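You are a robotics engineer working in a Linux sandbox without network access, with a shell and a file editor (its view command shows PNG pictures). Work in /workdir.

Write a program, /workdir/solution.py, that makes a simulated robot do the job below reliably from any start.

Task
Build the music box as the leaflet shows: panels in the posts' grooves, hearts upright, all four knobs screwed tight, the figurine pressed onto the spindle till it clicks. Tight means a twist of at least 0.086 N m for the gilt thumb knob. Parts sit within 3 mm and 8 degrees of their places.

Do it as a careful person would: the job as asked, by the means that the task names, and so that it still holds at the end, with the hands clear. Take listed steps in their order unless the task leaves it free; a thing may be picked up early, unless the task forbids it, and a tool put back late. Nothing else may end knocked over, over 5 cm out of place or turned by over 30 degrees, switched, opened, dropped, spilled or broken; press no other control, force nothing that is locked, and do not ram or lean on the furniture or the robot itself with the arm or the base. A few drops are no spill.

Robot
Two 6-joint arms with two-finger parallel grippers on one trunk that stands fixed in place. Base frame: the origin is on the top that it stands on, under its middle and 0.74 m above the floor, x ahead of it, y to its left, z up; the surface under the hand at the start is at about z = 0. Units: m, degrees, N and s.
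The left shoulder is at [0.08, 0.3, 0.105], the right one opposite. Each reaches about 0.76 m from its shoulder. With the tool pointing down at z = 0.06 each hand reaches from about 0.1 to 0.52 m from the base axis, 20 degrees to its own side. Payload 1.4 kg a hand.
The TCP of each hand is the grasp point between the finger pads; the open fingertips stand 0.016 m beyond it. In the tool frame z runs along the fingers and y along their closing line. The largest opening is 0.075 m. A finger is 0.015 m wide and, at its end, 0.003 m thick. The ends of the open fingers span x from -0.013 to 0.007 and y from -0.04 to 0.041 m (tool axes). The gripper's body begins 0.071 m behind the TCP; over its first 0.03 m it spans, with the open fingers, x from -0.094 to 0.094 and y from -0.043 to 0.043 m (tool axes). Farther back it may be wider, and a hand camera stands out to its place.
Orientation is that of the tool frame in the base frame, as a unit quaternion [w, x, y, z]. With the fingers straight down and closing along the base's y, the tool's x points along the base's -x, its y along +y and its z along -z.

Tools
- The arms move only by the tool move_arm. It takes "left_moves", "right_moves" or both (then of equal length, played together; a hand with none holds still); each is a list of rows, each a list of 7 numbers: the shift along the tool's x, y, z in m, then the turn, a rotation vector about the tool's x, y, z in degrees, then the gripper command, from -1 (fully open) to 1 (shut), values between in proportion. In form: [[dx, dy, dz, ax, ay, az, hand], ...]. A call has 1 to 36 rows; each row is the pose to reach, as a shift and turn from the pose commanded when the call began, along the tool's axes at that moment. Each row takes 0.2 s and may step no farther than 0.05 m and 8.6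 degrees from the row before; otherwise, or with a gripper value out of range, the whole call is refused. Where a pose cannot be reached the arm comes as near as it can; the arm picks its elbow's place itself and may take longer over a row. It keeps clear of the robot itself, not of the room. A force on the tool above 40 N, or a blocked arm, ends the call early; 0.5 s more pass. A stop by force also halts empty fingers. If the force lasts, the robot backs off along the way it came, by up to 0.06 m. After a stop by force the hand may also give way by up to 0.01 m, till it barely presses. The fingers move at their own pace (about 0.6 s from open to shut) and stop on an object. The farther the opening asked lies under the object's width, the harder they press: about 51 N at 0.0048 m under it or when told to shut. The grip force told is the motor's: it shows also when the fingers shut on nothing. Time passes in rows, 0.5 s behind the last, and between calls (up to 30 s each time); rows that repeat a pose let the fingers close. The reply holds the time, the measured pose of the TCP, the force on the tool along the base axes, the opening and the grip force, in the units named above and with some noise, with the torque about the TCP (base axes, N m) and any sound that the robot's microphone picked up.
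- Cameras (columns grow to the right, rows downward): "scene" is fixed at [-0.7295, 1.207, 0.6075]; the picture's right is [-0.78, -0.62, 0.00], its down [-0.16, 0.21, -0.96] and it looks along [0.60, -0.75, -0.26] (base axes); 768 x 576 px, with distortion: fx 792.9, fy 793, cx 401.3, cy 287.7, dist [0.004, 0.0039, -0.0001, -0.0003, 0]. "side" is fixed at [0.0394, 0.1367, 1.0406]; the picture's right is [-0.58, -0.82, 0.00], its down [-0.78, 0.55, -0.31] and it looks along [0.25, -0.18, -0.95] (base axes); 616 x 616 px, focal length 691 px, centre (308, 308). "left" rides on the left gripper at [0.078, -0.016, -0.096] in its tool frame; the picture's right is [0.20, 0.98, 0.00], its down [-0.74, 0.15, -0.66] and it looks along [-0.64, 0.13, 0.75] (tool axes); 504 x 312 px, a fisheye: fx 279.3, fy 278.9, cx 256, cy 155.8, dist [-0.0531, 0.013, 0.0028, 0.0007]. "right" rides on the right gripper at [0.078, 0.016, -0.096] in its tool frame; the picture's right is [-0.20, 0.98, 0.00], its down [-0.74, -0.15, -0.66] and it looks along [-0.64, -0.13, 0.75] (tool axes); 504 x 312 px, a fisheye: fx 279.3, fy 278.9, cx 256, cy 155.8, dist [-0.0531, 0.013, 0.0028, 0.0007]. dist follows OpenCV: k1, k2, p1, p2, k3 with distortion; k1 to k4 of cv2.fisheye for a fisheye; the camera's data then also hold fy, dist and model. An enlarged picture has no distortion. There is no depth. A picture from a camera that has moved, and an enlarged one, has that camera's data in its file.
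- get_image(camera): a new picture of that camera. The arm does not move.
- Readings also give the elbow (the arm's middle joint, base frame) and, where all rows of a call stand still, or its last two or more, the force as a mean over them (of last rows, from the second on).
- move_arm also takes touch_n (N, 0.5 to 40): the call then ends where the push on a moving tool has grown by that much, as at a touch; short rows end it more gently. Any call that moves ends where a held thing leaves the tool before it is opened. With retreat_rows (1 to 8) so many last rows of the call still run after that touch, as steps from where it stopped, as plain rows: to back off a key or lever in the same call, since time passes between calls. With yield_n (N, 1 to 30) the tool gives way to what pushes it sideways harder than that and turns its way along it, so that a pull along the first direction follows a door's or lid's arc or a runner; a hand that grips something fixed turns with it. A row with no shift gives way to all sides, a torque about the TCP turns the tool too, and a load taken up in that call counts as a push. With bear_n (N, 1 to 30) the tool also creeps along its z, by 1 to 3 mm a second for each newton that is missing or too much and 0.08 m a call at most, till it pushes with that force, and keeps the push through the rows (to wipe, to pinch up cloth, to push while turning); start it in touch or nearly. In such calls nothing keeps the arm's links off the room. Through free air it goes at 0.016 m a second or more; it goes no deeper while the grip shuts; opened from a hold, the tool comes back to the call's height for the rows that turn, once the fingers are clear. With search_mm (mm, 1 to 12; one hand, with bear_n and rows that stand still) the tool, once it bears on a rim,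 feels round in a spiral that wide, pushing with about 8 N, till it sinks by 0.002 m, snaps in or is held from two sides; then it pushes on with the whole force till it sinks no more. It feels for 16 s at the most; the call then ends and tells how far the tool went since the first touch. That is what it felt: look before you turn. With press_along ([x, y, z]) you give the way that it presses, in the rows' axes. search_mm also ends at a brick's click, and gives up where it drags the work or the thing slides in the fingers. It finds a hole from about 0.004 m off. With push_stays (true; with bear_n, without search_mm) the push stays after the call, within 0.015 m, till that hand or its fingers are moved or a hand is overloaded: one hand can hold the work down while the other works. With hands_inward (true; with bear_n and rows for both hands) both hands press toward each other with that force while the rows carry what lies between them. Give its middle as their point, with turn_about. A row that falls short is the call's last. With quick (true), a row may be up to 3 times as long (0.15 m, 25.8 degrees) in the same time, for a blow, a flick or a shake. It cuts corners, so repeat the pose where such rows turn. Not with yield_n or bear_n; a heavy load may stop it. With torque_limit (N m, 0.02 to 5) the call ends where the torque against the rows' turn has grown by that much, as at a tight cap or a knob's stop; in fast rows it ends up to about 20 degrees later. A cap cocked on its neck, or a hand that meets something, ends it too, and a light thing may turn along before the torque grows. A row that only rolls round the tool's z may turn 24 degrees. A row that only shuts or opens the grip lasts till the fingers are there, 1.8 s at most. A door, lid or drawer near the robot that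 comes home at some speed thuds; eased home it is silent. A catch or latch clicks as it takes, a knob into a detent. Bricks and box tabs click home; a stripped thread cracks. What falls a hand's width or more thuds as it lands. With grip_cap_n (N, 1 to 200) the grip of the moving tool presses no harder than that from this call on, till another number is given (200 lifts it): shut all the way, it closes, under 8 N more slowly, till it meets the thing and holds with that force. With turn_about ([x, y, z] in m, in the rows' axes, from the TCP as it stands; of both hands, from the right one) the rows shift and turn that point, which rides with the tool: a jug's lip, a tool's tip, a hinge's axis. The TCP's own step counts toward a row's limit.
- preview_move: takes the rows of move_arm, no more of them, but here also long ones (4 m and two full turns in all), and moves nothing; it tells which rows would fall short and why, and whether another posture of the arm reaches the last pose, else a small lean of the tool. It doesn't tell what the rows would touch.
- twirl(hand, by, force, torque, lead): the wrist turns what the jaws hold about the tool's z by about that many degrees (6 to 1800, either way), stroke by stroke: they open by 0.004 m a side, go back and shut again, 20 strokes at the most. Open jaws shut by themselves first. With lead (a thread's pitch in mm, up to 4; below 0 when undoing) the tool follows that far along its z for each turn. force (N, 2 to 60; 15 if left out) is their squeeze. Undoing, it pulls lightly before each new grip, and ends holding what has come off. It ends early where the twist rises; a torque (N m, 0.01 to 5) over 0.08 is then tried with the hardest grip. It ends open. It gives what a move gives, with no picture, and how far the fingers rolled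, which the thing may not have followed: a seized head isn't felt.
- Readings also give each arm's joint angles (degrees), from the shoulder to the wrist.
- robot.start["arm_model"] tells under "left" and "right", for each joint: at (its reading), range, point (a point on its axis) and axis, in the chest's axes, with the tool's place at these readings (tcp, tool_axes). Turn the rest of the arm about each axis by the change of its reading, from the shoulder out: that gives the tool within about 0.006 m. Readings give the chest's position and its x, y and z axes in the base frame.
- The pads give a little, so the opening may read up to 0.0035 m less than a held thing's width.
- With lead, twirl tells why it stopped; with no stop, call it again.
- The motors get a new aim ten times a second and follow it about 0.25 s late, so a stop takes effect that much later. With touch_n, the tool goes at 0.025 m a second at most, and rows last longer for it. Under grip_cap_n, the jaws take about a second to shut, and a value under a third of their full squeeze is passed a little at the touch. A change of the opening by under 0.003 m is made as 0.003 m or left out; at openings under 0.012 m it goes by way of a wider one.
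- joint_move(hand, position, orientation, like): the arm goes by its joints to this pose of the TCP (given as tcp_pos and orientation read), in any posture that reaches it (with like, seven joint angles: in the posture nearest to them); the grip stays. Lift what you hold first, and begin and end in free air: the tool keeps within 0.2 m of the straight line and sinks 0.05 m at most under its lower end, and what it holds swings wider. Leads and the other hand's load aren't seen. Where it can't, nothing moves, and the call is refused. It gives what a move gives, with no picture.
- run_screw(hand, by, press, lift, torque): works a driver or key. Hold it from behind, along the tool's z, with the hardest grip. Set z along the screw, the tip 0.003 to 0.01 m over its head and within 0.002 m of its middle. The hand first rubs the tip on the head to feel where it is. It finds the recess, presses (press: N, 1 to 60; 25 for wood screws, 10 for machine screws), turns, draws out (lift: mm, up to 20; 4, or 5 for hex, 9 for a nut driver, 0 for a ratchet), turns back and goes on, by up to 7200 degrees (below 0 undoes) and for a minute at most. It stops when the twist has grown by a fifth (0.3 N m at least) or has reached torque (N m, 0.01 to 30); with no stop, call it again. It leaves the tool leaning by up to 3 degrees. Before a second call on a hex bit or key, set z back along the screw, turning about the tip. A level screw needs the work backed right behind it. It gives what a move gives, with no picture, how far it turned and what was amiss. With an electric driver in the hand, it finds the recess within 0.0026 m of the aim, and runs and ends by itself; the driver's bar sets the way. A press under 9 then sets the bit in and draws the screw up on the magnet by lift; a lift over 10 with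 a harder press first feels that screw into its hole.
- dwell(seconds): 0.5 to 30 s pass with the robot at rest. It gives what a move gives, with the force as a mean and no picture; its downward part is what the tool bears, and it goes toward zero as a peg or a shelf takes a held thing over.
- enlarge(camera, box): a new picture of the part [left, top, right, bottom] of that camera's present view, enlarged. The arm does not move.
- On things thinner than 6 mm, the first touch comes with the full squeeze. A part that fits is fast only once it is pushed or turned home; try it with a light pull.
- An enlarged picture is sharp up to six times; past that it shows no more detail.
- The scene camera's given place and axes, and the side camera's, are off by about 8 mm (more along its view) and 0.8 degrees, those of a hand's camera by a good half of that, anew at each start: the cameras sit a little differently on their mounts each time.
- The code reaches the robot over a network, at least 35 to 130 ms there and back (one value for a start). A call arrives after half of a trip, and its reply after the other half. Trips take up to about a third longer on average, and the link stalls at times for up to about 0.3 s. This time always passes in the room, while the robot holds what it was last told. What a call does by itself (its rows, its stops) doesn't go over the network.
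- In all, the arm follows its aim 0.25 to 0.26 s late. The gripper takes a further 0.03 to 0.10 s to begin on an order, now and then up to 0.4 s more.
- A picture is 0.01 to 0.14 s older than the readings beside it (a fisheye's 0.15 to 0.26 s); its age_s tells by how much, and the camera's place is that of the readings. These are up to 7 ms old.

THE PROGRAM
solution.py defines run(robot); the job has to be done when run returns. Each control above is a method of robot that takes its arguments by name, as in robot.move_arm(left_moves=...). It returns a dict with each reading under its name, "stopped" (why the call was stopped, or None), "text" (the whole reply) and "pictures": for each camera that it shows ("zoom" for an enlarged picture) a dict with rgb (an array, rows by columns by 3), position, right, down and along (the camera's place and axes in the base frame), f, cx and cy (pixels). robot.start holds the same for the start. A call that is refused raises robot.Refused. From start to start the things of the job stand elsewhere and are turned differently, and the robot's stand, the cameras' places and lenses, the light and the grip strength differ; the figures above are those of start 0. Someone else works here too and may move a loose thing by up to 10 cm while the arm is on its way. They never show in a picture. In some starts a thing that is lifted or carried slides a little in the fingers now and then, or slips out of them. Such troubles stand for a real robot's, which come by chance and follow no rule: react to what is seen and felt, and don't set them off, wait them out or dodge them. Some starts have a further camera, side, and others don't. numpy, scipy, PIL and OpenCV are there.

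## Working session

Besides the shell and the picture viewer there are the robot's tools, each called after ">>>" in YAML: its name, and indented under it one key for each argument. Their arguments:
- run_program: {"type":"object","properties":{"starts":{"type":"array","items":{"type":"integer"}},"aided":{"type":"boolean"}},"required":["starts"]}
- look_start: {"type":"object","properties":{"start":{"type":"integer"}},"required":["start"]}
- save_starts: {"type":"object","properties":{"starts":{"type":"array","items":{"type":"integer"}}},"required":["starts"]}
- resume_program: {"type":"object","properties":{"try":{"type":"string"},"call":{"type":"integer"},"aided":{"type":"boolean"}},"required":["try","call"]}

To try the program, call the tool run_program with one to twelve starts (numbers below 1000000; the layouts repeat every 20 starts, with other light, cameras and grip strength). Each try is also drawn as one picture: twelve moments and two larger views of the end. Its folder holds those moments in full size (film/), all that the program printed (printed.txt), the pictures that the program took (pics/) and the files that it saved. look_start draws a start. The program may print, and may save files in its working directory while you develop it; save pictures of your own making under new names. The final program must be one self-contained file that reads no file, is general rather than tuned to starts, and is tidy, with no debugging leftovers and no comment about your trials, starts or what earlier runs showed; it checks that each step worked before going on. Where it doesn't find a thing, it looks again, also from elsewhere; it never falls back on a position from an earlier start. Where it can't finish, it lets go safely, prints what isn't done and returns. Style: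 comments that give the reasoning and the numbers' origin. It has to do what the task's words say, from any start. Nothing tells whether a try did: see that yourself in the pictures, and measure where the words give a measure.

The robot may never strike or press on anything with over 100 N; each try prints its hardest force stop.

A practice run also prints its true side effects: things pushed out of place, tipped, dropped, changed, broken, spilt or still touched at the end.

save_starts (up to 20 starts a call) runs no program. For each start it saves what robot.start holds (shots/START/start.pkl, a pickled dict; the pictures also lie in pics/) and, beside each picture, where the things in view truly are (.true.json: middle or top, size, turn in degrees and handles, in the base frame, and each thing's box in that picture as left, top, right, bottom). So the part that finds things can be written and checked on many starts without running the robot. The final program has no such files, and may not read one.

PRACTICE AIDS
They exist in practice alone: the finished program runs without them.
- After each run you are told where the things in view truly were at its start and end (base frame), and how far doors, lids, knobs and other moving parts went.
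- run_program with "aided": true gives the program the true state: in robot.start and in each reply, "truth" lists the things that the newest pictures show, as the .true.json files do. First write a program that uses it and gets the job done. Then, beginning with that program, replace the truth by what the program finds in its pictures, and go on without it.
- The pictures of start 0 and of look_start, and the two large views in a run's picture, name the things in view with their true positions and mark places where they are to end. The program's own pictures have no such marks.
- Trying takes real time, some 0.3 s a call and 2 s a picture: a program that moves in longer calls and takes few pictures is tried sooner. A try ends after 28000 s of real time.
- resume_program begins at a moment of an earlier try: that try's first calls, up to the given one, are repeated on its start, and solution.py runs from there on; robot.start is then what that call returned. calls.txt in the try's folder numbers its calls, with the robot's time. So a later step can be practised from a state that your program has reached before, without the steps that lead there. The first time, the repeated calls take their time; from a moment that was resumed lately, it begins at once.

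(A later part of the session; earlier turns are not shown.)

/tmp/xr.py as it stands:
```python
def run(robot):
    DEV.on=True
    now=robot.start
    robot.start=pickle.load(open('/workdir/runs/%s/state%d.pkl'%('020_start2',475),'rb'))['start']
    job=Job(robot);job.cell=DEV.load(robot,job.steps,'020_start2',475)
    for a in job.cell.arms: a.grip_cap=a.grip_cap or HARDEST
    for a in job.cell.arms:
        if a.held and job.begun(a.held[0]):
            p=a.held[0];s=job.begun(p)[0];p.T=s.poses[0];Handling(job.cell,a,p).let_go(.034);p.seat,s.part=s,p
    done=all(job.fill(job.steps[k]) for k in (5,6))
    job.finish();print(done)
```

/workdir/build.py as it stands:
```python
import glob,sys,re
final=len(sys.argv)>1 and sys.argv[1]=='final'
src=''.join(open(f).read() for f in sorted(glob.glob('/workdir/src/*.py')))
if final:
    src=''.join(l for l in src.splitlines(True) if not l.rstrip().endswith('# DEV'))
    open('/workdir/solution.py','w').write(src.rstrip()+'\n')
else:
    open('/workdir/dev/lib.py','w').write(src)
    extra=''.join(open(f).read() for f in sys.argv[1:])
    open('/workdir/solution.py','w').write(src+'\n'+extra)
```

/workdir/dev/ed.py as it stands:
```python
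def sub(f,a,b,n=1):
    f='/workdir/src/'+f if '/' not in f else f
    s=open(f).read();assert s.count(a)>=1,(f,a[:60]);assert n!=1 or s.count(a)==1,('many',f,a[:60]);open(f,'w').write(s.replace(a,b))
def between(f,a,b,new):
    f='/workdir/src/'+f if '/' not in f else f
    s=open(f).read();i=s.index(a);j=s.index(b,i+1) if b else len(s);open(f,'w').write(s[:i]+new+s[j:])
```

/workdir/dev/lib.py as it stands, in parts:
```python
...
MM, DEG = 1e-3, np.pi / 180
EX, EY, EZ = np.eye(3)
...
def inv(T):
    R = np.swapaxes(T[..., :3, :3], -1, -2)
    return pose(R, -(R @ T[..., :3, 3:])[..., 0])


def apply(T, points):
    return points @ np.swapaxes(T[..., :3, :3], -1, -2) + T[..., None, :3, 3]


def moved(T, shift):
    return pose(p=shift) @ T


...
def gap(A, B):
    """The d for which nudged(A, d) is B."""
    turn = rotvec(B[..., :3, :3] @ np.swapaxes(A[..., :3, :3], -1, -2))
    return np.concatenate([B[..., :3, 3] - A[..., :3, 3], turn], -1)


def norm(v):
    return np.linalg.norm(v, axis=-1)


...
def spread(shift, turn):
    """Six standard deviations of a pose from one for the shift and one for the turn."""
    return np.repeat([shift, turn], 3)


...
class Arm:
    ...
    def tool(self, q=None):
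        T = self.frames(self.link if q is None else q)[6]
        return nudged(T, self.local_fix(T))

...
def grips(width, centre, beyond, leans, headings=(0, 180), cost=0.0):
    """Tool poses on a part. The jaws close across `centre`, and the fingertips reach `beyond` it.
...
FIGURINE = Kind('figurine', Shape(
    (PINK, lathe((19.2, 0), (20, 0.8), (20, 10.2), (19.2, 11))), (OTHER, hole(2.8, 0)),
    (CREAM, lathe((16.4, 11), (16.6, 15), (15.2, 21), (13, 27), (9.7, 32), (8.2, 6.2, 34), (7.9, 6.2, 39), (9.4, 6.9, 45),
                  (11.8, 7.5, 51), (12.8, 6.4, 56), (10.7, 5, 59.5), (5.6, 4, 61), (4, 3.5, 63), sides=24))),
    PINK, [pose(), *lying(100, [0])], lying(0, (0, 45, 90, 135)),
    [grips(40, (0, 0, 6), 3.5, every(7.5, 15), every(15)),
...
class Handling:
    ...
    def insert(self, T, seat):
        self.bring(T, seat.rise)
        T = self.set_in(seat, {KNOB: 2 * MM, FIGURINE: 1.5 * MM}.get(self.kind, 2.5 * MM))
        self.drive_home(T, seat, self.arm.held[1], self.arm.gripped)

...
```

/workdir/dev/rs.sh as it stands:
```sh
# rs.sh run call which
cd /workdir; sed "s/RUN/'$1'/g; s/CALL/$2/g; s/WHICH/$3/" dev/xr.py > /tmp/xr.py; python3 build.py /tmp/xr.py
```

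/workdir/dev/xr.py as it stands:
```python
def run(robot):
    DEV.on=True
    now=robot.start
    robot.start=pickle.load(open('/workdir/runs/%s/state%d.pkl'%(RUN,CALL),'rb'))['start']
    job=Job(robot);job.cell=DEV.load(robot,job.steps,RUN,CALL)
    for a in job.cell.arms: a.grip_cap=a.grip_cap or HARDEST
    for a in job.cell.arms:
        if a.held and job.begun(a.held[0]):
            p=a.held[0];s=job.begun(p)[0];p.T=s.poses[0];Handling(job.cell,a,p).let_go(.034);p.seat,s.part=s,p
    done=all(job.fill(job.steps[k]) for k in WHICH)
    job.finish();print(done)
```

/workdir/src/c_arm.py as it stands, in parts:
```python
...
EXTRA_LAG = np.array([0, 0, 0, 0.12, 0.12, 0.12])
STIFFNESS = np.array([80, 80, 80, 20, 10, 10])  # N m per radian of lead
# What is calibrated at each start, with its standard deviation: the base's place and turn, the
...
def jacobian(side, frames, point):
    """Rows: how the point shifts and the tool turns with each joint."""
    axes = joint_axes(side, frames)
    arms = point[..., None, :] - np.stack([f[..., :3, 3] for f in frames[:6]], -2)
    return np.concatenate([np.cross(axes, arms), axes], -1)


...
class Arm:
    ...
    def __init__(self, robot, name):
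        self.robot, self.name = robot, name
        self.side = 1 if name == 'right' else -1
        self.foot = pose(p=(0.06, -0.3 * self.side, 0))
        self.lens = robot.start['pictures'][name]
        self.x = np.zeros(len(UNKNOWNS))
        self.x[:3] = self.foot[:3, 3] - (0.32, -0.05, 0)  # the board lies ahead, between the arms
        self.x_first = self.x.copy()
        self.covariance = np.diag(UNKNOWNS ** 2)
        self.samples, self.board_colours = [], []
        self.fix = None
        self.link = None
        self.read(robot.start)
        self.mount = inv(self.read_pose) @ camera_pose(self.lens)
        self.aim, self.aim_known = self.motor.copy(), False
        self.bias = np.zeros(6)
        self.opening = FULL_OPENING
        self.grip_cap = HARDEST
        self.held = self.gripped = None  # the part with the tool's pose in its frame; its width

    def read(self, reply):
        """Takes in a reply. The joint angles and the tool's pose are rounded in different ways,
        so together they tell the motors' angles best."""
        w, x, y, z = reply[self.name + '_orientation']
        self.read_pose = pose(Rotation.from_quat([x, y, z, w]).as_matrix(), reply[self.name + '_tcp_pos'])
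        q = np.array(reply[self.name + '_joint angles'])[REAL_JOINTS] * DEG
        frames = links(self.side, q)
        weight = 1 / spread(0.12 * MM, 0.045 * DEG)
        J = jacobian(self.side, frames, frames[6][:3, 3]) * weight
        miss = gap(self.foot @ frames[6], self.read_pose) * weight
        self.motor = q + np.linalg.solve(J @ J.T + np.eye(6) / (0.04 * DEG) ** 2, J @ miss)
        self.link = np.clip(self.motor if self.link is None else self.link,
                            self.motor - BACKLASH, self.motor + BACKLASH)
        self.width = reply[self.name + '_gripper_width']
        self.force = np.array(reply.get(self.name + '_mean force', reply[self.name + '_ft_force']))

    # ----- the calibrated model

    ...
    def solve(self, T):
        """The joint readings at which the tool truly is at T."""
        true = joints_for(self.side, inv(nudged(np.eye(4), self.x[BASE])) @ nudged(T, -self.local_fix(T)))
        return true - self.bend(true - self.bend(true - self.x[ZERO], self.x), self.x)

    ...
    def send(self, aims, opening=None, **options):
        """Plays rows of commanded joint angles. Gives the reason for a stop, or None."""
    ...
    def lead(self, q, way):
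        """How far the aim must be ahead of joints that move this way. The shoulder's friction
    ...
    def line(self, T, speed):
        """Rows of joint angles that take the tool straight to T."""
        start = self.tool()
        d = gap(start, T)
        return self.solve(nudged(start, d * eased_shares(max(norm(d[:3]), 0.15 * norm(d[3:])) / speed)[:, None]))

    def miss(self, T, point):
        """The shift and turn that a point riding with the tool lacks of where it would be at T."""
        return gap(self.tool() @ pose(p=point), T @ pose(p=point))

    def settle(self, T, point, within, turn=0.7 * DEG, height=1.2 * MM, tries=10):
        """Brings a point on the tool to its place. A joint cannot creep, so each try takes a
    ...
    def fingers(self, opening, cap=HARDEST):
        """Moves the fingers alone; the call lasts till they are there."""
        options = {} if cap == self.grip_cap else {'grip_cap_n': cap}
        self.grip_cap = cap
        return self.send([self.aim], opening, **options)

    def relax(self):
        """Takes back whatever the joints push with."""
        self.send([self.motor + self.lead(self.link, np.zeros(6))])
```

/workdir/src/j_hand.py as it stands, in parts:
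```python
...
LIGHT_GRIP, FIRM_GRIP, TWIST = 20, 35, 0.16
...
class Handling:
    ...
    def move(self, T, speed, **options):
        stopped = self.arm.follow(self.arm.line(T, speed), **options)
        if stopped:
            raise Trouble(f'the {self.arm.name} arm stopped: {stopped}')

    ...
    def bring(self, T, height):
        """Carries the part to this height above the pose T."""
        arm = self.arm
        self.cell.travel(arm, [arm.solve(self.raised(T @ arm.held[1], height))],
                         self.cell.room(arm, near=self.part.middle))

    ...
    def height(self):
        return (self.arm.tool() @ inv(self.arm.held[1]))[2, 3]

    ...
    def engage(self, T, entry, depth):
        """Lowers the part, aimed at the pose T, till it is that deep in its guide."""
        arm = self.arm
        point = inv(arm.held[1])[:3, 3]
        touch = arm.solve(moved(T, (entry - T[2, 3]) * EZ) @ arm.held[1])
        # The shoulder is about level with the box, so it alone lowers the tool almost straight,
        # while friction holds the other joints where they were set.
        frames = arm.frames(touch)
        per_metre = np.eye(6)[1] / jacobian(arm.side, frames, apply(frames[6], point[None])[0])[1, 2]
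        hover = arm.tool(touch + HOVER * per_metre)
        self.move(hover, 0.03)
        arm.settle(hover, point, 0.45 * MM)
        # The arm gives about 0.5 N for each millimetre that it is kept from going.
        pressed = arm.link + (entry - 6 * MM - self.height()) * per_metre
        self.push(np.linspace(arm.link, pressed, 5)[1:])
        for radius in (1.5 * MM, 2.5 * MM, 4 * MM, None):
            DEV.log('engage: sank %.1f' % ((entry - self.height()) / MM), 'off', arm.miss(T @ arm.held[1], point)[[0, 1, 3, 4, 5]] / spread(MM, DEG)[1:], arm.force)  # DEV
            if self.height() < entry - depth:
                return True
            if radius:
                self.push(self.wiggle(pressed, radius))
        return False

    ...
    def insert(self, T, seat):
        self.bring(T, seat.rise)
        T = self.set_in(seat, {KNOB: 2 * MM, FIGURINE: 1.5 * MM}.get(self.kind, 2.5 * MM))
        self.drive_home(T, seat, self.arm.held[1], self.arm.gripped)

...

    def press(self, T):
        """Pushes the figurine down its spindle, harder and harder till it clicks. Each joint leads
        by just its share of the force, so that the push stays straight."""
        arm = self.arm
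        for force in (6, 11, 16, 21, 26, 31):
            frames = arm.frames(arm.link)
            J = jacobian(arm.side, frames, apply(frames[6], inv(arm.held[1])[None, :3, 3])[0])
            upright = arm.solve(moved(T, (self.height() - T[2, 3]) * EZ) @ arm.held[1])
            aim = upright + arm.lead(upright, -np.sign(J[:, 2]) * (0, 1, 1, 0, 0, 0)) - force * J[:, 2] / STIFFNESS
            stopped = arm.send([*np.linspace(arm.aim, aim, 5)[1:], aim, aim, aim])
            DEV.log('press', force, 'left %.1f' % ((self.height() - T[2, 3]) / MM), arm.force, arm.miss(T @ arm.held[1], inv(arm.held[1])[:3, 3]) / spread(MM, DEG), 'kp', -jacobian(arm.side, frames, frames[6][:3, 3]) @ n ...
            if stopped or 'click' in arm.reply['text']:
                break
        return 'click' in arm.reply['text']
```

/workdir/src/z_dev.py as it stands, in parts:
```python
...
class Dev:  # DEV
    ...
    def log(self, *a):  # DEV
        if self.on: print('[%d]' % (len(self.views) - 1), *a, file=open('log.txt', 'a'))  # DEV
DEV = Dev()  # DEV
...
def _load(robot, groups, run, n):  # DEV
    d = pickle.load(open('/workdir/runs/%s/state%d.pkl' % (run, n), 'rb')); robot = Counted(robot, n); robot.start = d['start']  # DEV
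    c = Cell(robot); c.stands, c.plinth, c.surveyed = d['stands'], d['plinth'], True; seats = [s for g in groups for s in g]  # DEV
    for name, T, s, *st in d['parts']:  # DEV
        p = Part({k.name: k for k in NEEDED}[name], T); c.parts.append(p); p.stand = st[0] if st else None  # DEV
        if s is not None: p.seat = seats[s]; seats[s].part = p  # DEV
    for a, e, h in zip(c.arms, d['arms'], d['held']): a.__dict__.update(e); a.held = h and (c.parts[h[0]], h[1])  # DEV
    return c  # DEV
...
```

View /workdir/v/m.png

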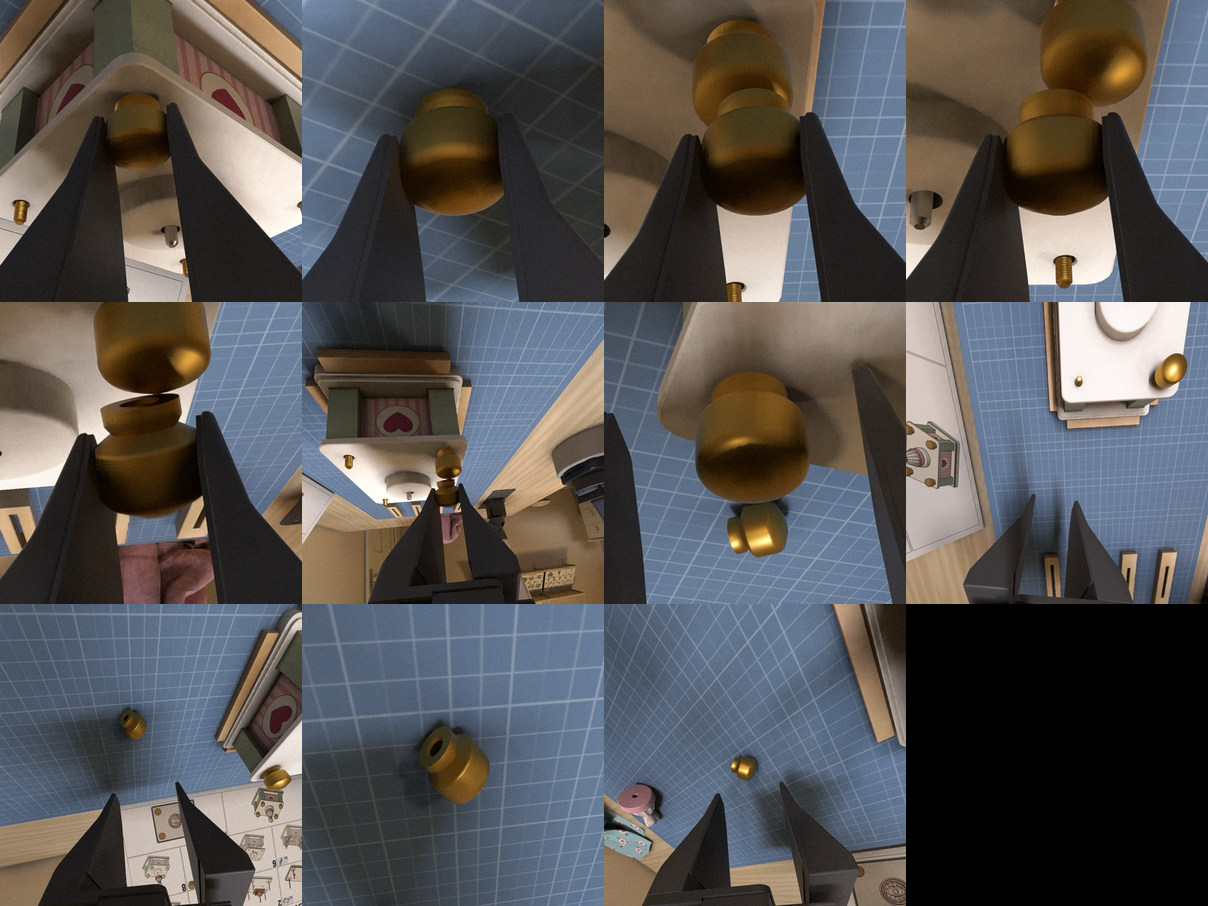

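```bash
cd /workdir && python3 - <<'E'
import sys; sys.path.insert(0,'dev')
from ed import *
sub('/workdir/dev/xr.py',"        if a.held and job","        if a.held: a.held[0].T=a.tool()@inv(a.held[1])\n        if a.held and job")
E
sh dev/rs.sh 020_start2 475 "(6,)"
```

```text
(no output)
```

>>> resume_program:
  try: "020_start2"
  call: 475
  aided: true

```text
start 2: the program ran to its end; ended at 1658 s after 379 calls; force stops 0; side effects: none; picture: runs/025_start2/film.png
truly, at the start (base frame, m): musical movement middle [0.368, 0.098, 0.054], turned -108.0 degrees; grooved corner post middle [0.268, 0.05, 0.043], turned 93.0 degrees; grooved corner post middle [0.392, -0.161, 0.043], turned -91.0 degrees; grooved corner post middle [0.143, -0.062, 0.043], turned -148.0 degrees; grooved corner post middle [0.152, 0.058, 0.043], turned -113.0 degrees; long striped panel middle [0.37, 0.24, 0.041], turned -90.0 degrees; long striped panel middle [0.31, 0.24, 0.041], turned -90.0 degrees; short striped panel middle [0.25, 0.24, 0.041], turned -90.0 degrees; short striped panel middle [0.19, 0.24, 0.041], turned -90.0 degrees; music box deck middle [0.335, -0.295, 0.027], turned -90.0 degrees; gilt thumb knob middle [0.22, -0.22, 0.028], turned -90.0 degrees; gilt thumb knob middle [0.22, -0.275, 0.028], turned -90.0 degrees; gilt thumb knob middle [0.22, -0.33, 0.028], turned -90.0 degrees; gilt thumb knob middle [0.22, -0.385, 0.028], turned -90.0 degrees; turntable figurine middle [0.285, -0.41, 0.034], turned -46.0 degrees; pink baby t-shirt middle [0.218, 0.476, 0.034], its own corners (two of the hem, then the upper outer ends) [[0.17, 0.437, 0.002], [0.201, 0.454, 0.002], [0.298, 0.425, 0.006], [0.181, 0.566, 0.001]], the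 middle of its top edge [0.298, 0.519, 0.008], 23% lying open
truly, at the end (base frame, m): grooved corner post middle [0.26, -0.118, 0.053], turned 0.0 degrees; grooved corner post middle [0.332, -0.023, 0.053], turned -180.0 degrees; grooved corner post middle [0.26, -0.023, 0.053], turned -90.0 degrees; long striped panel middle [0.259, -0.07, 0.054], turned -90.0 degrees; short striped panel middle [0.296, -0.023, 0.054], turned 0.0 degrees; music box deck middle [0.295, -0.071, 0.086], turned -90.0 degrees; gilt thumb knob middle [0.22, -0.22, 0.028], turned -90.0 degrees; gilt thumb knob middle [0.22, -0.275, 0.028], turned -90.0 degrees; gilt thumb knob middle [0.26, -0.118, 0.093], turned 120.0 degrees; gilt thumb knob middle [0.22, -0.385, 0.028], turned -90.0 degrees; turntable figurine middle [0.296, -0.07, 0.127], turned -86.0 degrees; pink baby t-shirt middle [0.218, 0.476, 0.034], its own corners (two of the hem, then the upper outer ends) [[0.17, 0.437, 0.002], [0.201, 0.454, 0.002], [0.298, 0.425, 0.006], [0.181, 0.566, 0.001]], the middle of its top edge [0.298, 0.519, 0.008], 23% lying open; rose-print napkin middle [0.24, -0.623, 0.018], its own corners [[0.209, -0.555, 0.001], [0.115, -0.649, 0.003], [0.35, -0.651, 0.001], [0.315, -0.547, 0.002]], 27% lying open; music box plinth middle [0.296, -0.07, 0.055], turned -90.0 degrees; blue project board middle [0.295, -0.07, 0.015], turned -90.0 degrees
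Setback: the figurine does not go home
Setback: the figurine does not go home
Setback: the figurine does not go home
Setback: the figurine does not go home
Setback: the figurine does not go home
Setback: the figurine does not go home
False
```

```bash
cd /workdir/runs/025_start2 && cut -c1-330 log.txt | grep -v -e 'settled after' -e plinth | head -42; cat calls.txt | sed -n '520,530p' | cut -c1-300
```

```text
[-1] state 478
[-1] == plan figurine right 10.0 regrip lean 1 > 0 t=1013
[0] spot figurine 0.51 [-0.1  0.1 -0.1  0.7 -1.2 -0.2]
[0] closed 38.6 of 40.0 50.3
[1] feel 0.52 [-0.3 -0.5 -0.   0.3  0.6 -0.3]
[1] == plan figurine right 10.0 regrip lean 1 > 1 t=1028
[2] feel 0.51 [-0.1  0.   0.1  0.1  0.2  0.2]
[2] state 493
[2] == plan figurine right 6.0 regrip lean 40 > 44 t=1040
[3] spot figurine 0.41 [ 0.5  0.2 -0.6  0.8  0.4  0.2]
[3] closed 38.6 of 40.0 49.8
[4] feel 0.37 [-0.7 -0.4  0.4 -0.2  0.1  0. ]
[4] == plan figurine right 5.2 regrip lean 40 > 44 t=1059
[5] feel 0.41 [ 0.2  0.1 -0.1 -0.1  0.3 -0.1]
[5] state 509
[5] == plan figurine right 0.3 seat lean 7 > 7 t=1075
[6] spot figurine 0.41 [-2.9 -2.6  0.1  0.1 -0.1 -3.6]
[6] closed 38.6 of 40.0 49.9
[7] feel 0.39 [ 0.6 -0.4  0.4  0.2 -0.1 -0.1]
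[7] == plan figurine right 0.2 seat lean 8 > 8 t=1093
[8] feel 0.33 [-0.1  0.   0.3 -0.1  0.4  0. ]
[9] engage: sank 5.6 off [ 0.6  0.4  0.6 -0.6 -0.2] [-2.3 -2.7 -0.9]
[9] press 6 left 0.8 [ 2.7  2.7 10.9] [ 0.7  0.6 -0.8  0.6 -0.6 -0.2] kp [ 0.   3.3  3.6  0.8 -0.   0. ] [-0.   1.4  2.1 -0.9 -0.1  0.1] []
[9] press 11 left 0.3 [ 2.8  2.2 15.4] [ 0.9  0.8 -0.3  0.4 -0.3 -0.2] kp [ 0.2  4.6  4.5  0.6 -0.1  0. ] [-0.1  2.8  2.6 -0.8 -0.1  0.1] []
[9] press 16 left -0.9 [ 0.7  0.9 18.4] [ 1.   0.8  0.9  0.4 -0.4 -0.2] kp [ 0.   5.5  4.6 -0.  -0.1  0. ] [-0.1  3.9  3.4 -0.8 -0.1  0.1] ['heard: snap']
[9] press 21 left -1.9 [ 0.8  0.9 22.6] [ 1.4  1.1  1.9  0.5 -0.5 -0.2] kp [ 0.   6.8  5.7  0.  -0.1 -0. ] [ 0.   5.   4.3 -1.1 -0.   0.1] []
[9] press 26 left -4.1 [ 0.1  0.8 25.9] [ 2.2  1.9  4.1  0.8 -0.8 -0.2] kp [-0.   7.8  6.3 -0.2 -0.1 -0. ] [ 0.   5.8  5.1 -1.6 -0.   0.1] []
[9] press 31 left -9.5 [-0.1  0.2 29.4] [ 2.4  2.1  9.5  1.2 -1.2 -0.2] kp [ 0.   8.9  7.  -0.4 -0.1  0. ] [-0.1  6.4  5.8 -1.8 -0.1  0.1] []
[12] seen 0.42 [-0.6 -0.3  0.7 -0.1  0.4 -0.7]
[12] closed 38.6 of 38.6 50.0
[13] feel 0.32 [ 0.2 -0.1 -0.5  0.4  0.2 -0.1]
[13] press 6 left -0.3 [0.6 0.6 8.4] [ 0.9  0.2  0.3  0.5 -0.  -0. ] kp [ 0.   2.4  2.1 -0.1  0.  -0. ] [-0.1  1.9  1.7 -0.3 -0.3 -0.2] []
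[13] press 11 left -1.0 [ 0.8  0.4 14.3] [ 0.7  0.3  1.   0.5 -0.1  0. ] kp [ 0.1  4.2  3.5 -0.1  0.1 -0. ] [-0.1  2.9  2.8 -0.6 -0.3 -0.2] []
[13] press 16 left -1.5 [ 2.2  1.8 19.8] [ 0.7  0.3  1.5  0.5 -0.1  0. ] kp [ 0.1  5.9  5.4  0.4 -0.1  0. ] [-0.1  4.   3.7 -0.9 -0.3 -0.2] []
[13] press 21 left -2.5 [-0.1  0.  23. ] [ 0.7  0.4  2.5  0.6 -0.2  0. ] kp [ 0.   6.9  5.5 -0.3 -0.   0. ] [-0.1  5.   4.6 -1.  -0.3 -0.2] []
[13] press 26 left -5.7 [ 0.9  0.9 27.5] [ 1.7  1.4  5.7  0.9 -0.5  0. ] kp [ 0.1  8.4  7.   0.  -0.1  0. ] [-0.1  5.9  5.2 -1.2 -0.2 -0.2] []
[13] press 31 left -8.7 [ 1.7  2.1 33. ] [ 1.9  1.6  8.7  1.  -0.6  0. ] kp [-0.   9.9  8.5  0.2 -0.1  0. ] [-0.   6.9  6.1 -1.8 -0.2 -0.2] []
[16] seen 0.35 [-0.6 -0.1  1.  -0.3  0.2  0.9]
[16] closed 38.6 of 38.6 50.0
[17] feel 0.34 [-0.5  0.1 -0.2 -0.7  0.3  0.1]
[17] press 6 left -0.2 [ 3.3  3.  11.5] [-0.2  0.7  0.2  0.1 -0.6  0.2] kp [ 0.1  3.4  3.8  0.9 -0.3  0.1] [ 0.2  1.7  2.1 -0.6  0.1  0.1] []
[17] press 11 left -0.8 [ 1.8  2.5 16. ] [ 0.1  0.9  0.8  0.2 -0.6  0.2] kp [-0.1  4.8  4.6  0.5 -0.1  0. ] [ 0.3  2.8  3.1 -1.   0.1  0. ] []
520 1096.7 s enlarge
521 1096.9 s enlarge
522 1098.3 s move_arm
523 1099.9 s move_arm
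524 1101.4 s move_arm
525 1103.0 s move_arm
526 1104.5 s move_arm
527 1106.1 s move_arm
528 1107.7 s move_arm
529 1109.3 s move_arm
530 1111.2 s move_arm
```

```bash
cd /workdir && cat src/g_find.py
```

```text
# ---------------------------------------------------------------------------------------------
# Finding parts: colour proposes poses, and edges fix and confirm them.

SURE, LIKELY, DOUBTFUL = 0.45, 0.36, 0.25  # a well seen part scores 0.45 to 0.7, lookalikes in the clutter less


def tints(view):
    """Per pixel, how well it suits each colour. Colours are taken relative to the board's blue,
    which removes the camera's cast; `rosy` does not change between warm and cool light."""
    if view.tints is None:
        r, g, b = np.moveaxis(np.log(view.soft + 2) - view.board_colour, -1, 0)
        yellow = g - b
        rosy = r - g - yellow / 2

        def over(x, limit, ramp):
            return np.clip((x - limit) / ramp + 0.5, 0, 1)

        # Shadows are lit by the wooden table, so cream and green turn yellower where they are dark.
        shade = np.clip(0.3 - g, 0, 1)
        warm = over(yellow, 0.14, 0.1)
        view.tints = warm * 0.25 + 0.75 * np.float32([
            over(-rosy, -0.045, 0.05) * over(yellow, 0.22, 0.1) * over(0.15 * shade - yellow, -0.62, 0.2),
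            over(-rosy, -0.09, 0.06) * over(yellow, 0.55, 0.25),
            over(rosy, 0.04, 0.04) * over(-rosy, -0.2, 0.06) * warm * over(0.2 * shade - yellow, -0.31, 0.1)
            * over(g, -0.6, 0.4),
            over(rosy, 0.19, 0.08), over(rosy, 0.72, 0.25), over(-g, 0.45, 0.6),
            0.3 + 0.7 * warm * over(g, -0.6, 0.6)])
    return view.tints


def fingers_in(view):
    return finger_shape(round(view.width / MM)), view.tool


def clear_of_fingers(view):
    if view.clear is None:
        shape, T = fingers_in(view)
        view.clear = np.ones(view.blue.shape, np.float32)
        for quad in view.project(apply(T, shape.quads)):
            cv2.fillConvexPoly(view.clear, np.int32(np.clip(quad, -4000, 4000)), 0)
    return view.clear


def nearness(view, points):
    """A view's say about points: it falls off with their distance."""
    return np.clip((0.42 - norm(points - view.eye)) / 0.15, 0, 1)


def colour_score(shape, T, views, count=70):
    """Per pose, the share of the shape's facing surface that shows its colour."""
    points, normals = apply(T, shape.skin[:count]), shape.skin_normal[:count] @ np.swapaxes(T[..., :3, :3], -1, -2)
    good = total = 0
    for view, others in views:
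        uv = view.project(points)
        weight = np.maximum((unit(view.eye - points) * normals).sum(-1), 0) * nearness(view, points)
        weight = weight * sample(clear_of_fingers(view), uv)
        if others:
            weight = weight * unhidden(view, points, others)
        for colour in set(shape.skin_colour[:count]):
            mine = shape.skin_colour[:count] == colour
            good = good + (weight[..., mine] * sample(tints(view)[colour], uv[..., mine, :])).sum(-1)
        total = total + weight.sum(-1)
    return good / (total + 0.015 * count)


def spill(shape, T, views, colour):
    """Per pose, how much of a colour shows just outside the shape's outline."""
    k = shape.outer
    R = np.swapaxes(T[..., :3, :3], -1, -2)
    points, left, right = apply(T, shape.edge[k]), shape.left[k] @ R, shape.right[k] @ R
    seen = total = 0
    for view, _ in views:
        ray = unit(view.eye - points)
        out = unit(np.cross(ray, shape.run[k] @ R))
        uv = view.project(points + out * np.sign((out * (left + right)).sum(-1, keepdims=True)) * 0.12 * shape.radius)
        weight = ((ray * left).sum(-1) * (ray * right).sum(-1) < 0) * sample(clear_of_fingers(view), uv)
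        seen, total = seen + (weight * sample(tints(view)[colour], uv)).sum(-1), total + weight.sum(-1)
    return seen / (total + 1)


def showing(views, point, things, most=4):
    """The views that show a point best, each with the things that may hide it."""
    def merit(view):
        uv = view.project(point + 12 * MM * np.vstack([np.eye(3), -np.eye(3)]))
        return sample(clear_of_fingers(view), uv).mean() * nearness(view, point) * view.f / norm(point - view.eye)

    close = [(shape, T) for shape, T in things if norm(apply(T, shape.middle[None])[0] - point) < shape.radius + 0.15]
    return [(view, [fingers_in(view), *close]) for view in sorted(views, key=merit)[::-1][:most] if merit(view) > 0]


def confirm(kind, T, views, doubt, reach=None, prior=None):
    """Fits a pose and scores it by edges and colour together, from 0 to 1."""
    T, covariance, edges = fit(kind.shape, T, views, doubt, reach, prior)
    own = [(view, [(kind.shape, T), *others]) for view, others in views]
    return edges * colour_score(kind.shape, T, own, 200), T, covariance


def laid_flat(kind, T):
    """The pose nearest to T in which the part rests flat on the board or table."""
    middle = apply(T, kind.shape.middle[None])[0]
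    R = rot(np.cross(T[:3, :3] @ kind.nearest_rest(T)[2, :3], EZ)) @ T[:3, :3]
    return moved(kind.grounded(pose(R)), np.r_[middle[:2], ground(middle)])


def best_fit(kind, T, views, doubt, turns):
    """Fits a loose part that is within `doubt` mm of T: resting flat, as most do, and free to lean.
    It also tries the turns that change its looks only a little: they tell its grooves or front."""
    flat, results = laid_flat(kind, T), []
    if norm(apply(flat, kind.shape.corners) - apply(T, kind.shape.corners)).max() < 9 * MM:
        covariance = in_axes(np.eye(3), (doubt, doubt, 0.4), (0.7, 0.7, 3 * doubt))
        score, found, _ = confirm(kind, flat, views, covariance)
        results.append((score + 0.04, found, covariance))
    covariance = in_axes(np.eye(3), [doubt] * 3, [3 * doubt] * 3)
    results.append((*confirm(kind, T, views, covariance)[:2], covariance))
    _, T, covariance = max(results, key=lambda result: result[0])
    results = [confirm(kind, T @ turn, views, covariance, 1.5 * MM)[:2] for turn in turns]
    return max(results, key=lambda result: result[0] + 0.02 * (result is results[0]))


def spots(kind, views, things, around, radius):
    """Places, the likeliest first, where the views agree on a patch of a kind's colour."""
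    step = 4 * MM
    x, y = np.meshgrid(np.arange(-0.32, 0.24, step), np.arange(-0.66, 0.52, step), indexing='ij')
    size = np.sort(np.ptp(kind.telling, axis=0))[1]
    places = np.stack([x, y, ground(np.stack([x, y], -1))], -1)
    votes = 0
    for height in {round(apply(R, kind.telling)[:, 2].mean(), 3) for R in kind.rests}:
        points = places + height * EZ
        good = total = 0
        for view in views:
            uv = view.project(points)
            weight = nearness(view, points) * sample(clear_of_fingers(view), uv)
            good, total = good + weight * np.maximum(sample(tints(view)[kind.colour], uv) - 0.25, 0), total + weight
        agreed = good / (total + 0.2)
        patch, surround = (cv2.GaussianBlur(agreed, (0, 0), k * size / step) for k in (0.2, 0.8))
        votes = np.maximum(votes, patch - surround)
    votes *= np.hypot(x - around[0], y - around[1]) < radius
    votes *= (x < LEAFLET_FOOT) | (abs(y) > LEAFLET_HALF + 0.04)
    while votes.max() > 0.04:
        best = np.unravel_index(votes.argmax(), votes.shape)
        spot = places[best] + 0.015 * EZ
        if not covered(spot, things):
            yield spot
        votes *= np.hypot(x - x[best], y - y[best]) > 0.7 * size


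def guesses(kind, spot, views, room, rng):
    """Per way of resting, the poses near a spot that suit the colours best. A random search that
    lets each pose down on what lies under it, so parts may also lean on an edge."""
    shape, size = kind.shape, np.ptp(kind.telling, axis=0).max() / 2
    touch = np.vstack([shape.corners[::len(shape.corners) // 60 + 1], shape.skin[:60]])
    views = [(view, []) for view, _ in views[:3]]
    upright = [R for R in kind.rests if R[2, 2] > 0.9]
    for rests in (upright, [R for R in kind.rests if R[2, 2] <= 0.9]):
        if not rests:
            continue
        T = spin(2, rng.uniform(-np.pi, np.pi, 500), spot) @ np.array(rests)[rng.integers(len(rests), size=500)]
        T = moved(T, rng.normal(0, 0.5 * size, (500, 3)))
        for scale in (1, 0.6, 0.4, 0.25, 0.15):
            T = moved(T, -room.clearance(apply(T, touch), 0).min(1)[:, None] * EZ)
            astray = norm(apply(T, kind.telling).mean(1)[:, :2] - spot[:2]) > size + 6 * MM
            best = T[np.argsort(astray + 0.5 * spill(shape, T, views, kind.colour) - colour_score(shape, T, views))[:25]]
            T = np.repeat(best, 10, 0)
            step = rng.normal(size=(250, 6)) * spread(0.4 * size, 25 * DEG) * scale
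            step[:, 3:5] *= (rng.random((250, 1)) < 0.3) * (rests is not upright)
            step[::10] = 0
            T = nudged(T @ pose(p=shape.middle), step) @ pose(p=-shape.middle)
        yield best[0]
        apart = norm(apply(best, shape.corners[::7]) - apply(best[0], shape.corners[::7])).max(1)
        if len(kind.lookalikes) > 1 or kind.colour == RED:
            yield best[np.argmax(apart > 0.5 * shape.radius)]


def covered(point, things):
    """Whether a point lies in the box of a known part, which then is what was seen there."""
    return any((abs(apply(inv(T), point[None]) - shape.middle) < np.ptp(shape.corners, axis=0) / 2 + 2 * MM).all()
               for shape, T in things if shape not in (PLINTH, STAND))


def search(family, count, views, things, room, rng, around=(0, 0), radius=1.0):
    """Up to `count` parts that are not among the things yet, as (score, pose, kind). The kinds of
    a family look so much alike that only the last fit tells them apart."""
    things, sure, unsure, first = list(things), [], [], family[0]

    def new(T):
        afloat = abs(room.clearance(apply(T, first.shape.corners), 0).min()) > 12 * MM
        return not afloat and not covered(apply(T, first.shape.middle[None])[0], things)

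    # The guesses are random, so the likeliest spots that are left get further chances.
    rounds = [itertools.islice(spots(first, views, things, around, radius), n) for n in (2 * count + 24, 6, 4, 4, 3, 3)]
    for spot in itertools.chain(*rounds):
        seen = showing(views, spot, things)
        rough = [confirm(first, T, seen, np.diag(spread(3 * MM, 12 * DEG) ** 2), 0.2 * first.shape.radius)
                 for T in guesses(first, spot, seen, room, rng) if new(T) and colour_score(first.shape, T, seen) > 0.45]
        if rough:
            T = max(rough, key=lambda result: result[0])[1]
            seen = showing(views, apply(T, first.shape.middle[None])[0], things)
            found = score, T, kind = max(((*best_fit(kind, T, seen, 2, kind.lookalikes), kind) for kind in family),
                                         key=lambda result: result[0])
            if score > SURE and new(T):
                sure.append(found)
                things.append((kind.shape, T))
            elif score > DOUBTFUL:
                unsure.append(found)
        if len(sure) == count:
            break
    for score, T, kind in sorted(unsure, key=lambda result: -result[0]):
        if len(sure) < count and new(T):
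            sure.append((score, T, kind))
            things.append((kind.shape, T))
    return sure
```

```bash
cd /workdir && python3 - <<'E'
import sys; sys.path.insert(0,'dev')
from ed import *
sub('c_arm.py',"""        self.width = reply[self.name + '_gripper_width']
""","""        self.width = reply[self.name + '_gripper_width']
        self.heard += ''.join(line for line in reply.get('text', '').splitlines() if line.startswith('heard'))
        if 'heard' in reply.get('text', ''): DEV.log('HEARD', [l for l in reply['text'].splitlines() if 'heard' in l])  # DEV
""")
sub('c_arm.py',"""        self.link = None
""","""        self.link = None
        self.heard = ''
""")
sub('j_hand.py',"""            if self.height() < entry - depth:
                return True
            if radius:
""","""            # Far off its aim or well above the entry, it has met something else than its guide.
            if norm(arm.miss(T @ arm.held[1], point)[:2]) > 6 * MM or self.height() > entry + 4 * MM:
                break
            if self.height() < entry - depth:
                return True
            if radius:
""")
between('j_hand.py',"    def press(self, T):",None,'''    def bear_down(self, T, forces):
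        """Pushes the part down, harder and harder, and tells whether it has clicked. Each joint
        leads by just its share of the force, so that the push stays straight."""
        arm = self.arm
        for force in forces:
            if 'snap' in arm.heard or 'click' in arm.heard:
                break
            frames = arm.frames(arm.link)
            J = jacobian(arm.side, frames, apply(frames[6], inv(arm.held[1])[None, :3, 3])[0])
            upright = arm.solve(moved(T, (self.height() - T[2, 3]) * EZ) @ arm.held[1])
            aim = upright + arm.lead(upright, -np.sign(J[:, 2]) * (0, 1, 1, 0, 0, 0)) - force * J[:, 2] / STIFFNESS
            if arm.send([*np.linspace(arm.aim, aim, 5)[1:], aim, aim]):
                break
            DEV.log('press', force, 'left %.1f' % ((self.height() - T[2, 3]) / MM), arm.force, arm.miss(T @ arm.held[1], inv(arm.held[1])[:3, 3]) / spread(MM, DEG))  # DEV
        return 'snap' in arm.heard or 'click' in arm.heard

    def press(self, T):
        """Presses the figurine onto its spindle. The pads slide on its base at about 20 N; for more
        than that, the fingertips stand on the base's rim, on both sides of the skirt."""
        arm, part = self.arm, self.part
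        if self.bear_down(T, (5, 9, 13, 16, 19)):
            return True
        part.T = moved(T, 1.5 * MM * EZ)
        arm.relax()
        arm.fingers(52 * MM)
        grip = moved(FIGURINE.grips[norm(gap(FIGURINE.grips, arm.held[1])[:, 3:]).argmin()], 11 * MM * EZ)
        arm.held = part, grip
        self.move(part.T @ grip, 0.03)
        arm.settle(part.T @ grip, 16 * MM * EZ, 1 * MM, 2 * DEG, tries=3)
        arm.fingers(0, LIGHT_GRIP / 2)
        arm.gripped = arm.width
        DEV.log('skirt', arm.width / MM)  # DEV
        # No snap takes more than about 25 N; one that is silent under 32 N was home already.
        return self.bear_down(T, (10, 16, 21, 25, 29, 33)) or arm.force[2] > 30
''')
sub('j_hand.py',"""        self.bring(T, seat.rise)
        T = self.set_in""","""        self.bring(T, seat.rise)
        self.arm.heard = ''
        T = self.set_in""")
sub('c_arm.py',"STIFFNESS = np.array([80, 80, 80, 20, 10, 10])","STIFFNESS = np.array([80, 80, 80, 10, 10, 10])")
sub('z_dev.py',"a.held = h and","a.heard = ''; a.held = h and")
E
python3 build.py; python3 -c "import solution"
```

```text
(no output)
```

>>> run_program:
  starts: [0,1]

```text
start 0: the program ran to its end; ended at 1509 s after 737 calls; force stops 0; side effects: none; picture: runs/026_start0/film.png
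truly, at the start (base frame, m): musical movement middle [0.437, 0.118, 0.054], turned 177.0 degrees; grooved corner post middle [0.384, 0.07, 0.043], turned -78.0 degrees; grooved corner post middle [0.429, -0.099, 0.043], turned -157.0 degrees; grooved corner post middle [0.158, -0.073, 0.025], turned -150.0 degrees; grooved corner post middle [0.152, -0.03, 0.025], turned -102.0 degrees; long striped panel middle [0.42, 0.24, 0.041], turned -90.0 degrees; long striped panel middle [0.36, 0.24, 0.041], turned -90.0 degrees; short striped panel middle [0.3, 0.24, 0.041], turned -90.0 degrees; short striped panel middle [0.24, 0.24, 0.041], turned -90.0 degrees; music box deck middle [0.385, -0.295, 0.027], turned -90.0 degrees; gilt thumb knob middle [0.27, -0.22, 0.028], turned -90.0 degrees; gilt thumb knob middle [0.27, -0.275, 0.028], turned -90.0 degrees; gilt thumb knob middle [0.27, -0.33, 0.028], turned -90.0 degrees; gilt thumb knob middle [0.27, -0.385, 0.028], turned -90.0 degrees; turntable figurine middle [0.476, -0.295, 0.034], turned 154.0 degrees; pink baby t-shirt middle [0.268, 0.476, 0.034], its own corners (two of the hem, then the upper outer ends) [[0.22, 0.437, 0.002], [0.251, 0.454, 0.002], [0.348, 0.425, 0.006], [0.231, 0.566, 0.001]], the middle of its top edge [0.348, 0.519, 0.008], 23% lying open
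truly, at the end (base frame, m): musical movement middle [0.345, -0.07, 0.067], turned -91.0 degrees; grooved corner post middle [0.31, -0.022, 0.053], turned -92.0 degrees; grooved corner post middle [0.382, -0.023, 0.053], turned 179.0 degrees; grooved corner post middle [0.381, -0.119, 0.053], turned 88.0 degrees; grooved corner post middle [0.309, -0.117, 0.053], turned -1.0 degrees; long striped panel middle [0.31, -0.069, 0.054], turned -90.0 degrees; long striped panel middle [0.381, -0.071, 0.054], turned -91.0 degrees; short striped panel middle [0.345, -0.118, 0.054], turned 179.0 degrees; short striped panel middle [0.346, -0.022, 0.054], turned -1.0 degrees; music box deck middle [0.345, -0.07, 0.086], turned -91.0 degrees; gilt thumb knob middle [0.381, -0.118, 0.093], turned 37.0 degrees; gilt thumb knob middle [0.309, -0.118, 0.093], turned 45.0 degrees; gilt thumb knob middle [0.382, -0.022, 0.093], turned 96.0 degrees; gilt thumb knob middle [0.31, -0.022, 0.093], turned 92.0 degrees; turntable figurine middle [0.345, -0.07, 0.127], turned -90.0 degrees; pink baby t-shirt middle [0.268, 0.476, 0.034], its own corners (two of the hem, then the upper outer ends) [[0.22, 0.437, 0.002], [0.251, 0.454, 0.002], [0.348, 0.425, 0.006], [0.231, 0.566, 0.001]], the middle of its top edge [0.348, 0.519, 0.008], 23% lying open
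The music box is built.

start 1: the program ran to its end; ended at 1420 s after 677 calls; force stops 0; side effects: none; picture: runs/026_start1/film.png
truly, at the start (base frame, m): musical movement middle [0.332, -0.09, 0.054], turned -167.0 degrees; grooved corner post middle [0.456, 0.174, 0.043], turned -148.0 degrees; grooved corner post middle [0.49, 0.007, 0.043], turned 72.0 degrees; grooved corner post middle [0.197, 0.039, 0.043], turned -90.0 degrees; grooved corner post middle [0.193, 0.003, 0.043], turned 171.0 degrees; long striped panel middle [0.42, 0.34, 0.041], turned -90.0 degrees; long striped panel middle [0.36, 0.34, 0.041], turned -90.0 degrees; short striped panel middle [0.3, 0.34, 0.041], turned -90.0 degrees; short striped panel middle [0.24, 0.34, 0.041], turned -90.0 degrees; music box deck middle [0.42, -0.322, 0.027], turned -24.0 degrees; gilt thumb knob middle [0.27, -0.12, 0.028], turned -90.0 degrees; gilt thumb knob middle [0.27, -0.175, 0.028], turned -90.0 degrees; gilt thumb knob middle [0.27, -0.23, 0.028], turned -90.0 degrees; gilt thumb knob middle [0.27, -0.285, 0.028], turned -90.0 degrees; turntable figurine middle [0.302, -0.34, 0.034], turned 11.0 degrees; rose-print napkin middle [0.29, -0.523, 0.018], its own corners [[0.259, -0.455, 0.001], [0.165, -0.549, 0.003], [0.4, -0.551, 0.001], [0.365, -0.447, 0.002]], 27% lying open
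truly, at the end (base frame, m): musical movement middle [0.346, 0.029, 0.067], turned -90.0 degrees; grooved corner post middle [0.31, 0.078, 0.053], turned -91.0 degrees; grooved corner post middle [0.381, -0.019, 0.053], turned 90.0 degrees; grooved corner post middle [0.309, -0.018, 0.053], turned 0.0 degrees; grooved corner post middle [0.382, 0.077, 0.053], turned 180.0 degrees; long striped panel middle [0.382, 0.029, 0.054], turned 89.0 degrees; long striped panel middle [0.309, 0.03, 0.054], turned 89.0 degrees; short striped panel middle [0.345, -0.019, 0.054], turned 179.0 degrees; short striped panel middle [0.347, 0.077, 0.054], turned 179.0 degrees; music box deck middle [0.345, 0.03, 0.086], turned 90.0 degrees; gilt thumb knob middle [0.27, -0.12, 0.028], turned -90.0 degrees; gilt thumb knob middle [0.31, 0.078, 0.093], turned -6.0 degrees; gilt thumb knob middle [0.309, -0.018, 0.093], turned 73.0 degrees; gilt thumb knob middle [0.382, 0.077, 0.093], turned -166.0 degrees; turntable figurine middle [0.302, -0.34, 0.034], turned 11.0 degrees; rose-print napkin middle [0.29, -0.523, 0.018], its own corners [[0.259, -0.455, 0.001], [0.165, -0.549, 0.003], [0.4, -0.551, 0.001], [0.365, -0.447, 0.002]], 27% lying open
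Setback: no grip on the knob leads to its place
Setback: no grip on the knob leads to its place
Setback: no grip on the knob leads to its place
Setback: no grip on the knob leads to its place
Setback: no grip on the knob leads to its place
Setback: no grip on the knob leads to its place
Setback: no grip on the knob leads to its place
Setback: no grip on the knob leads to its place
Setback: no grip on the knob leads to its place
Not built in: knob, figurine
```

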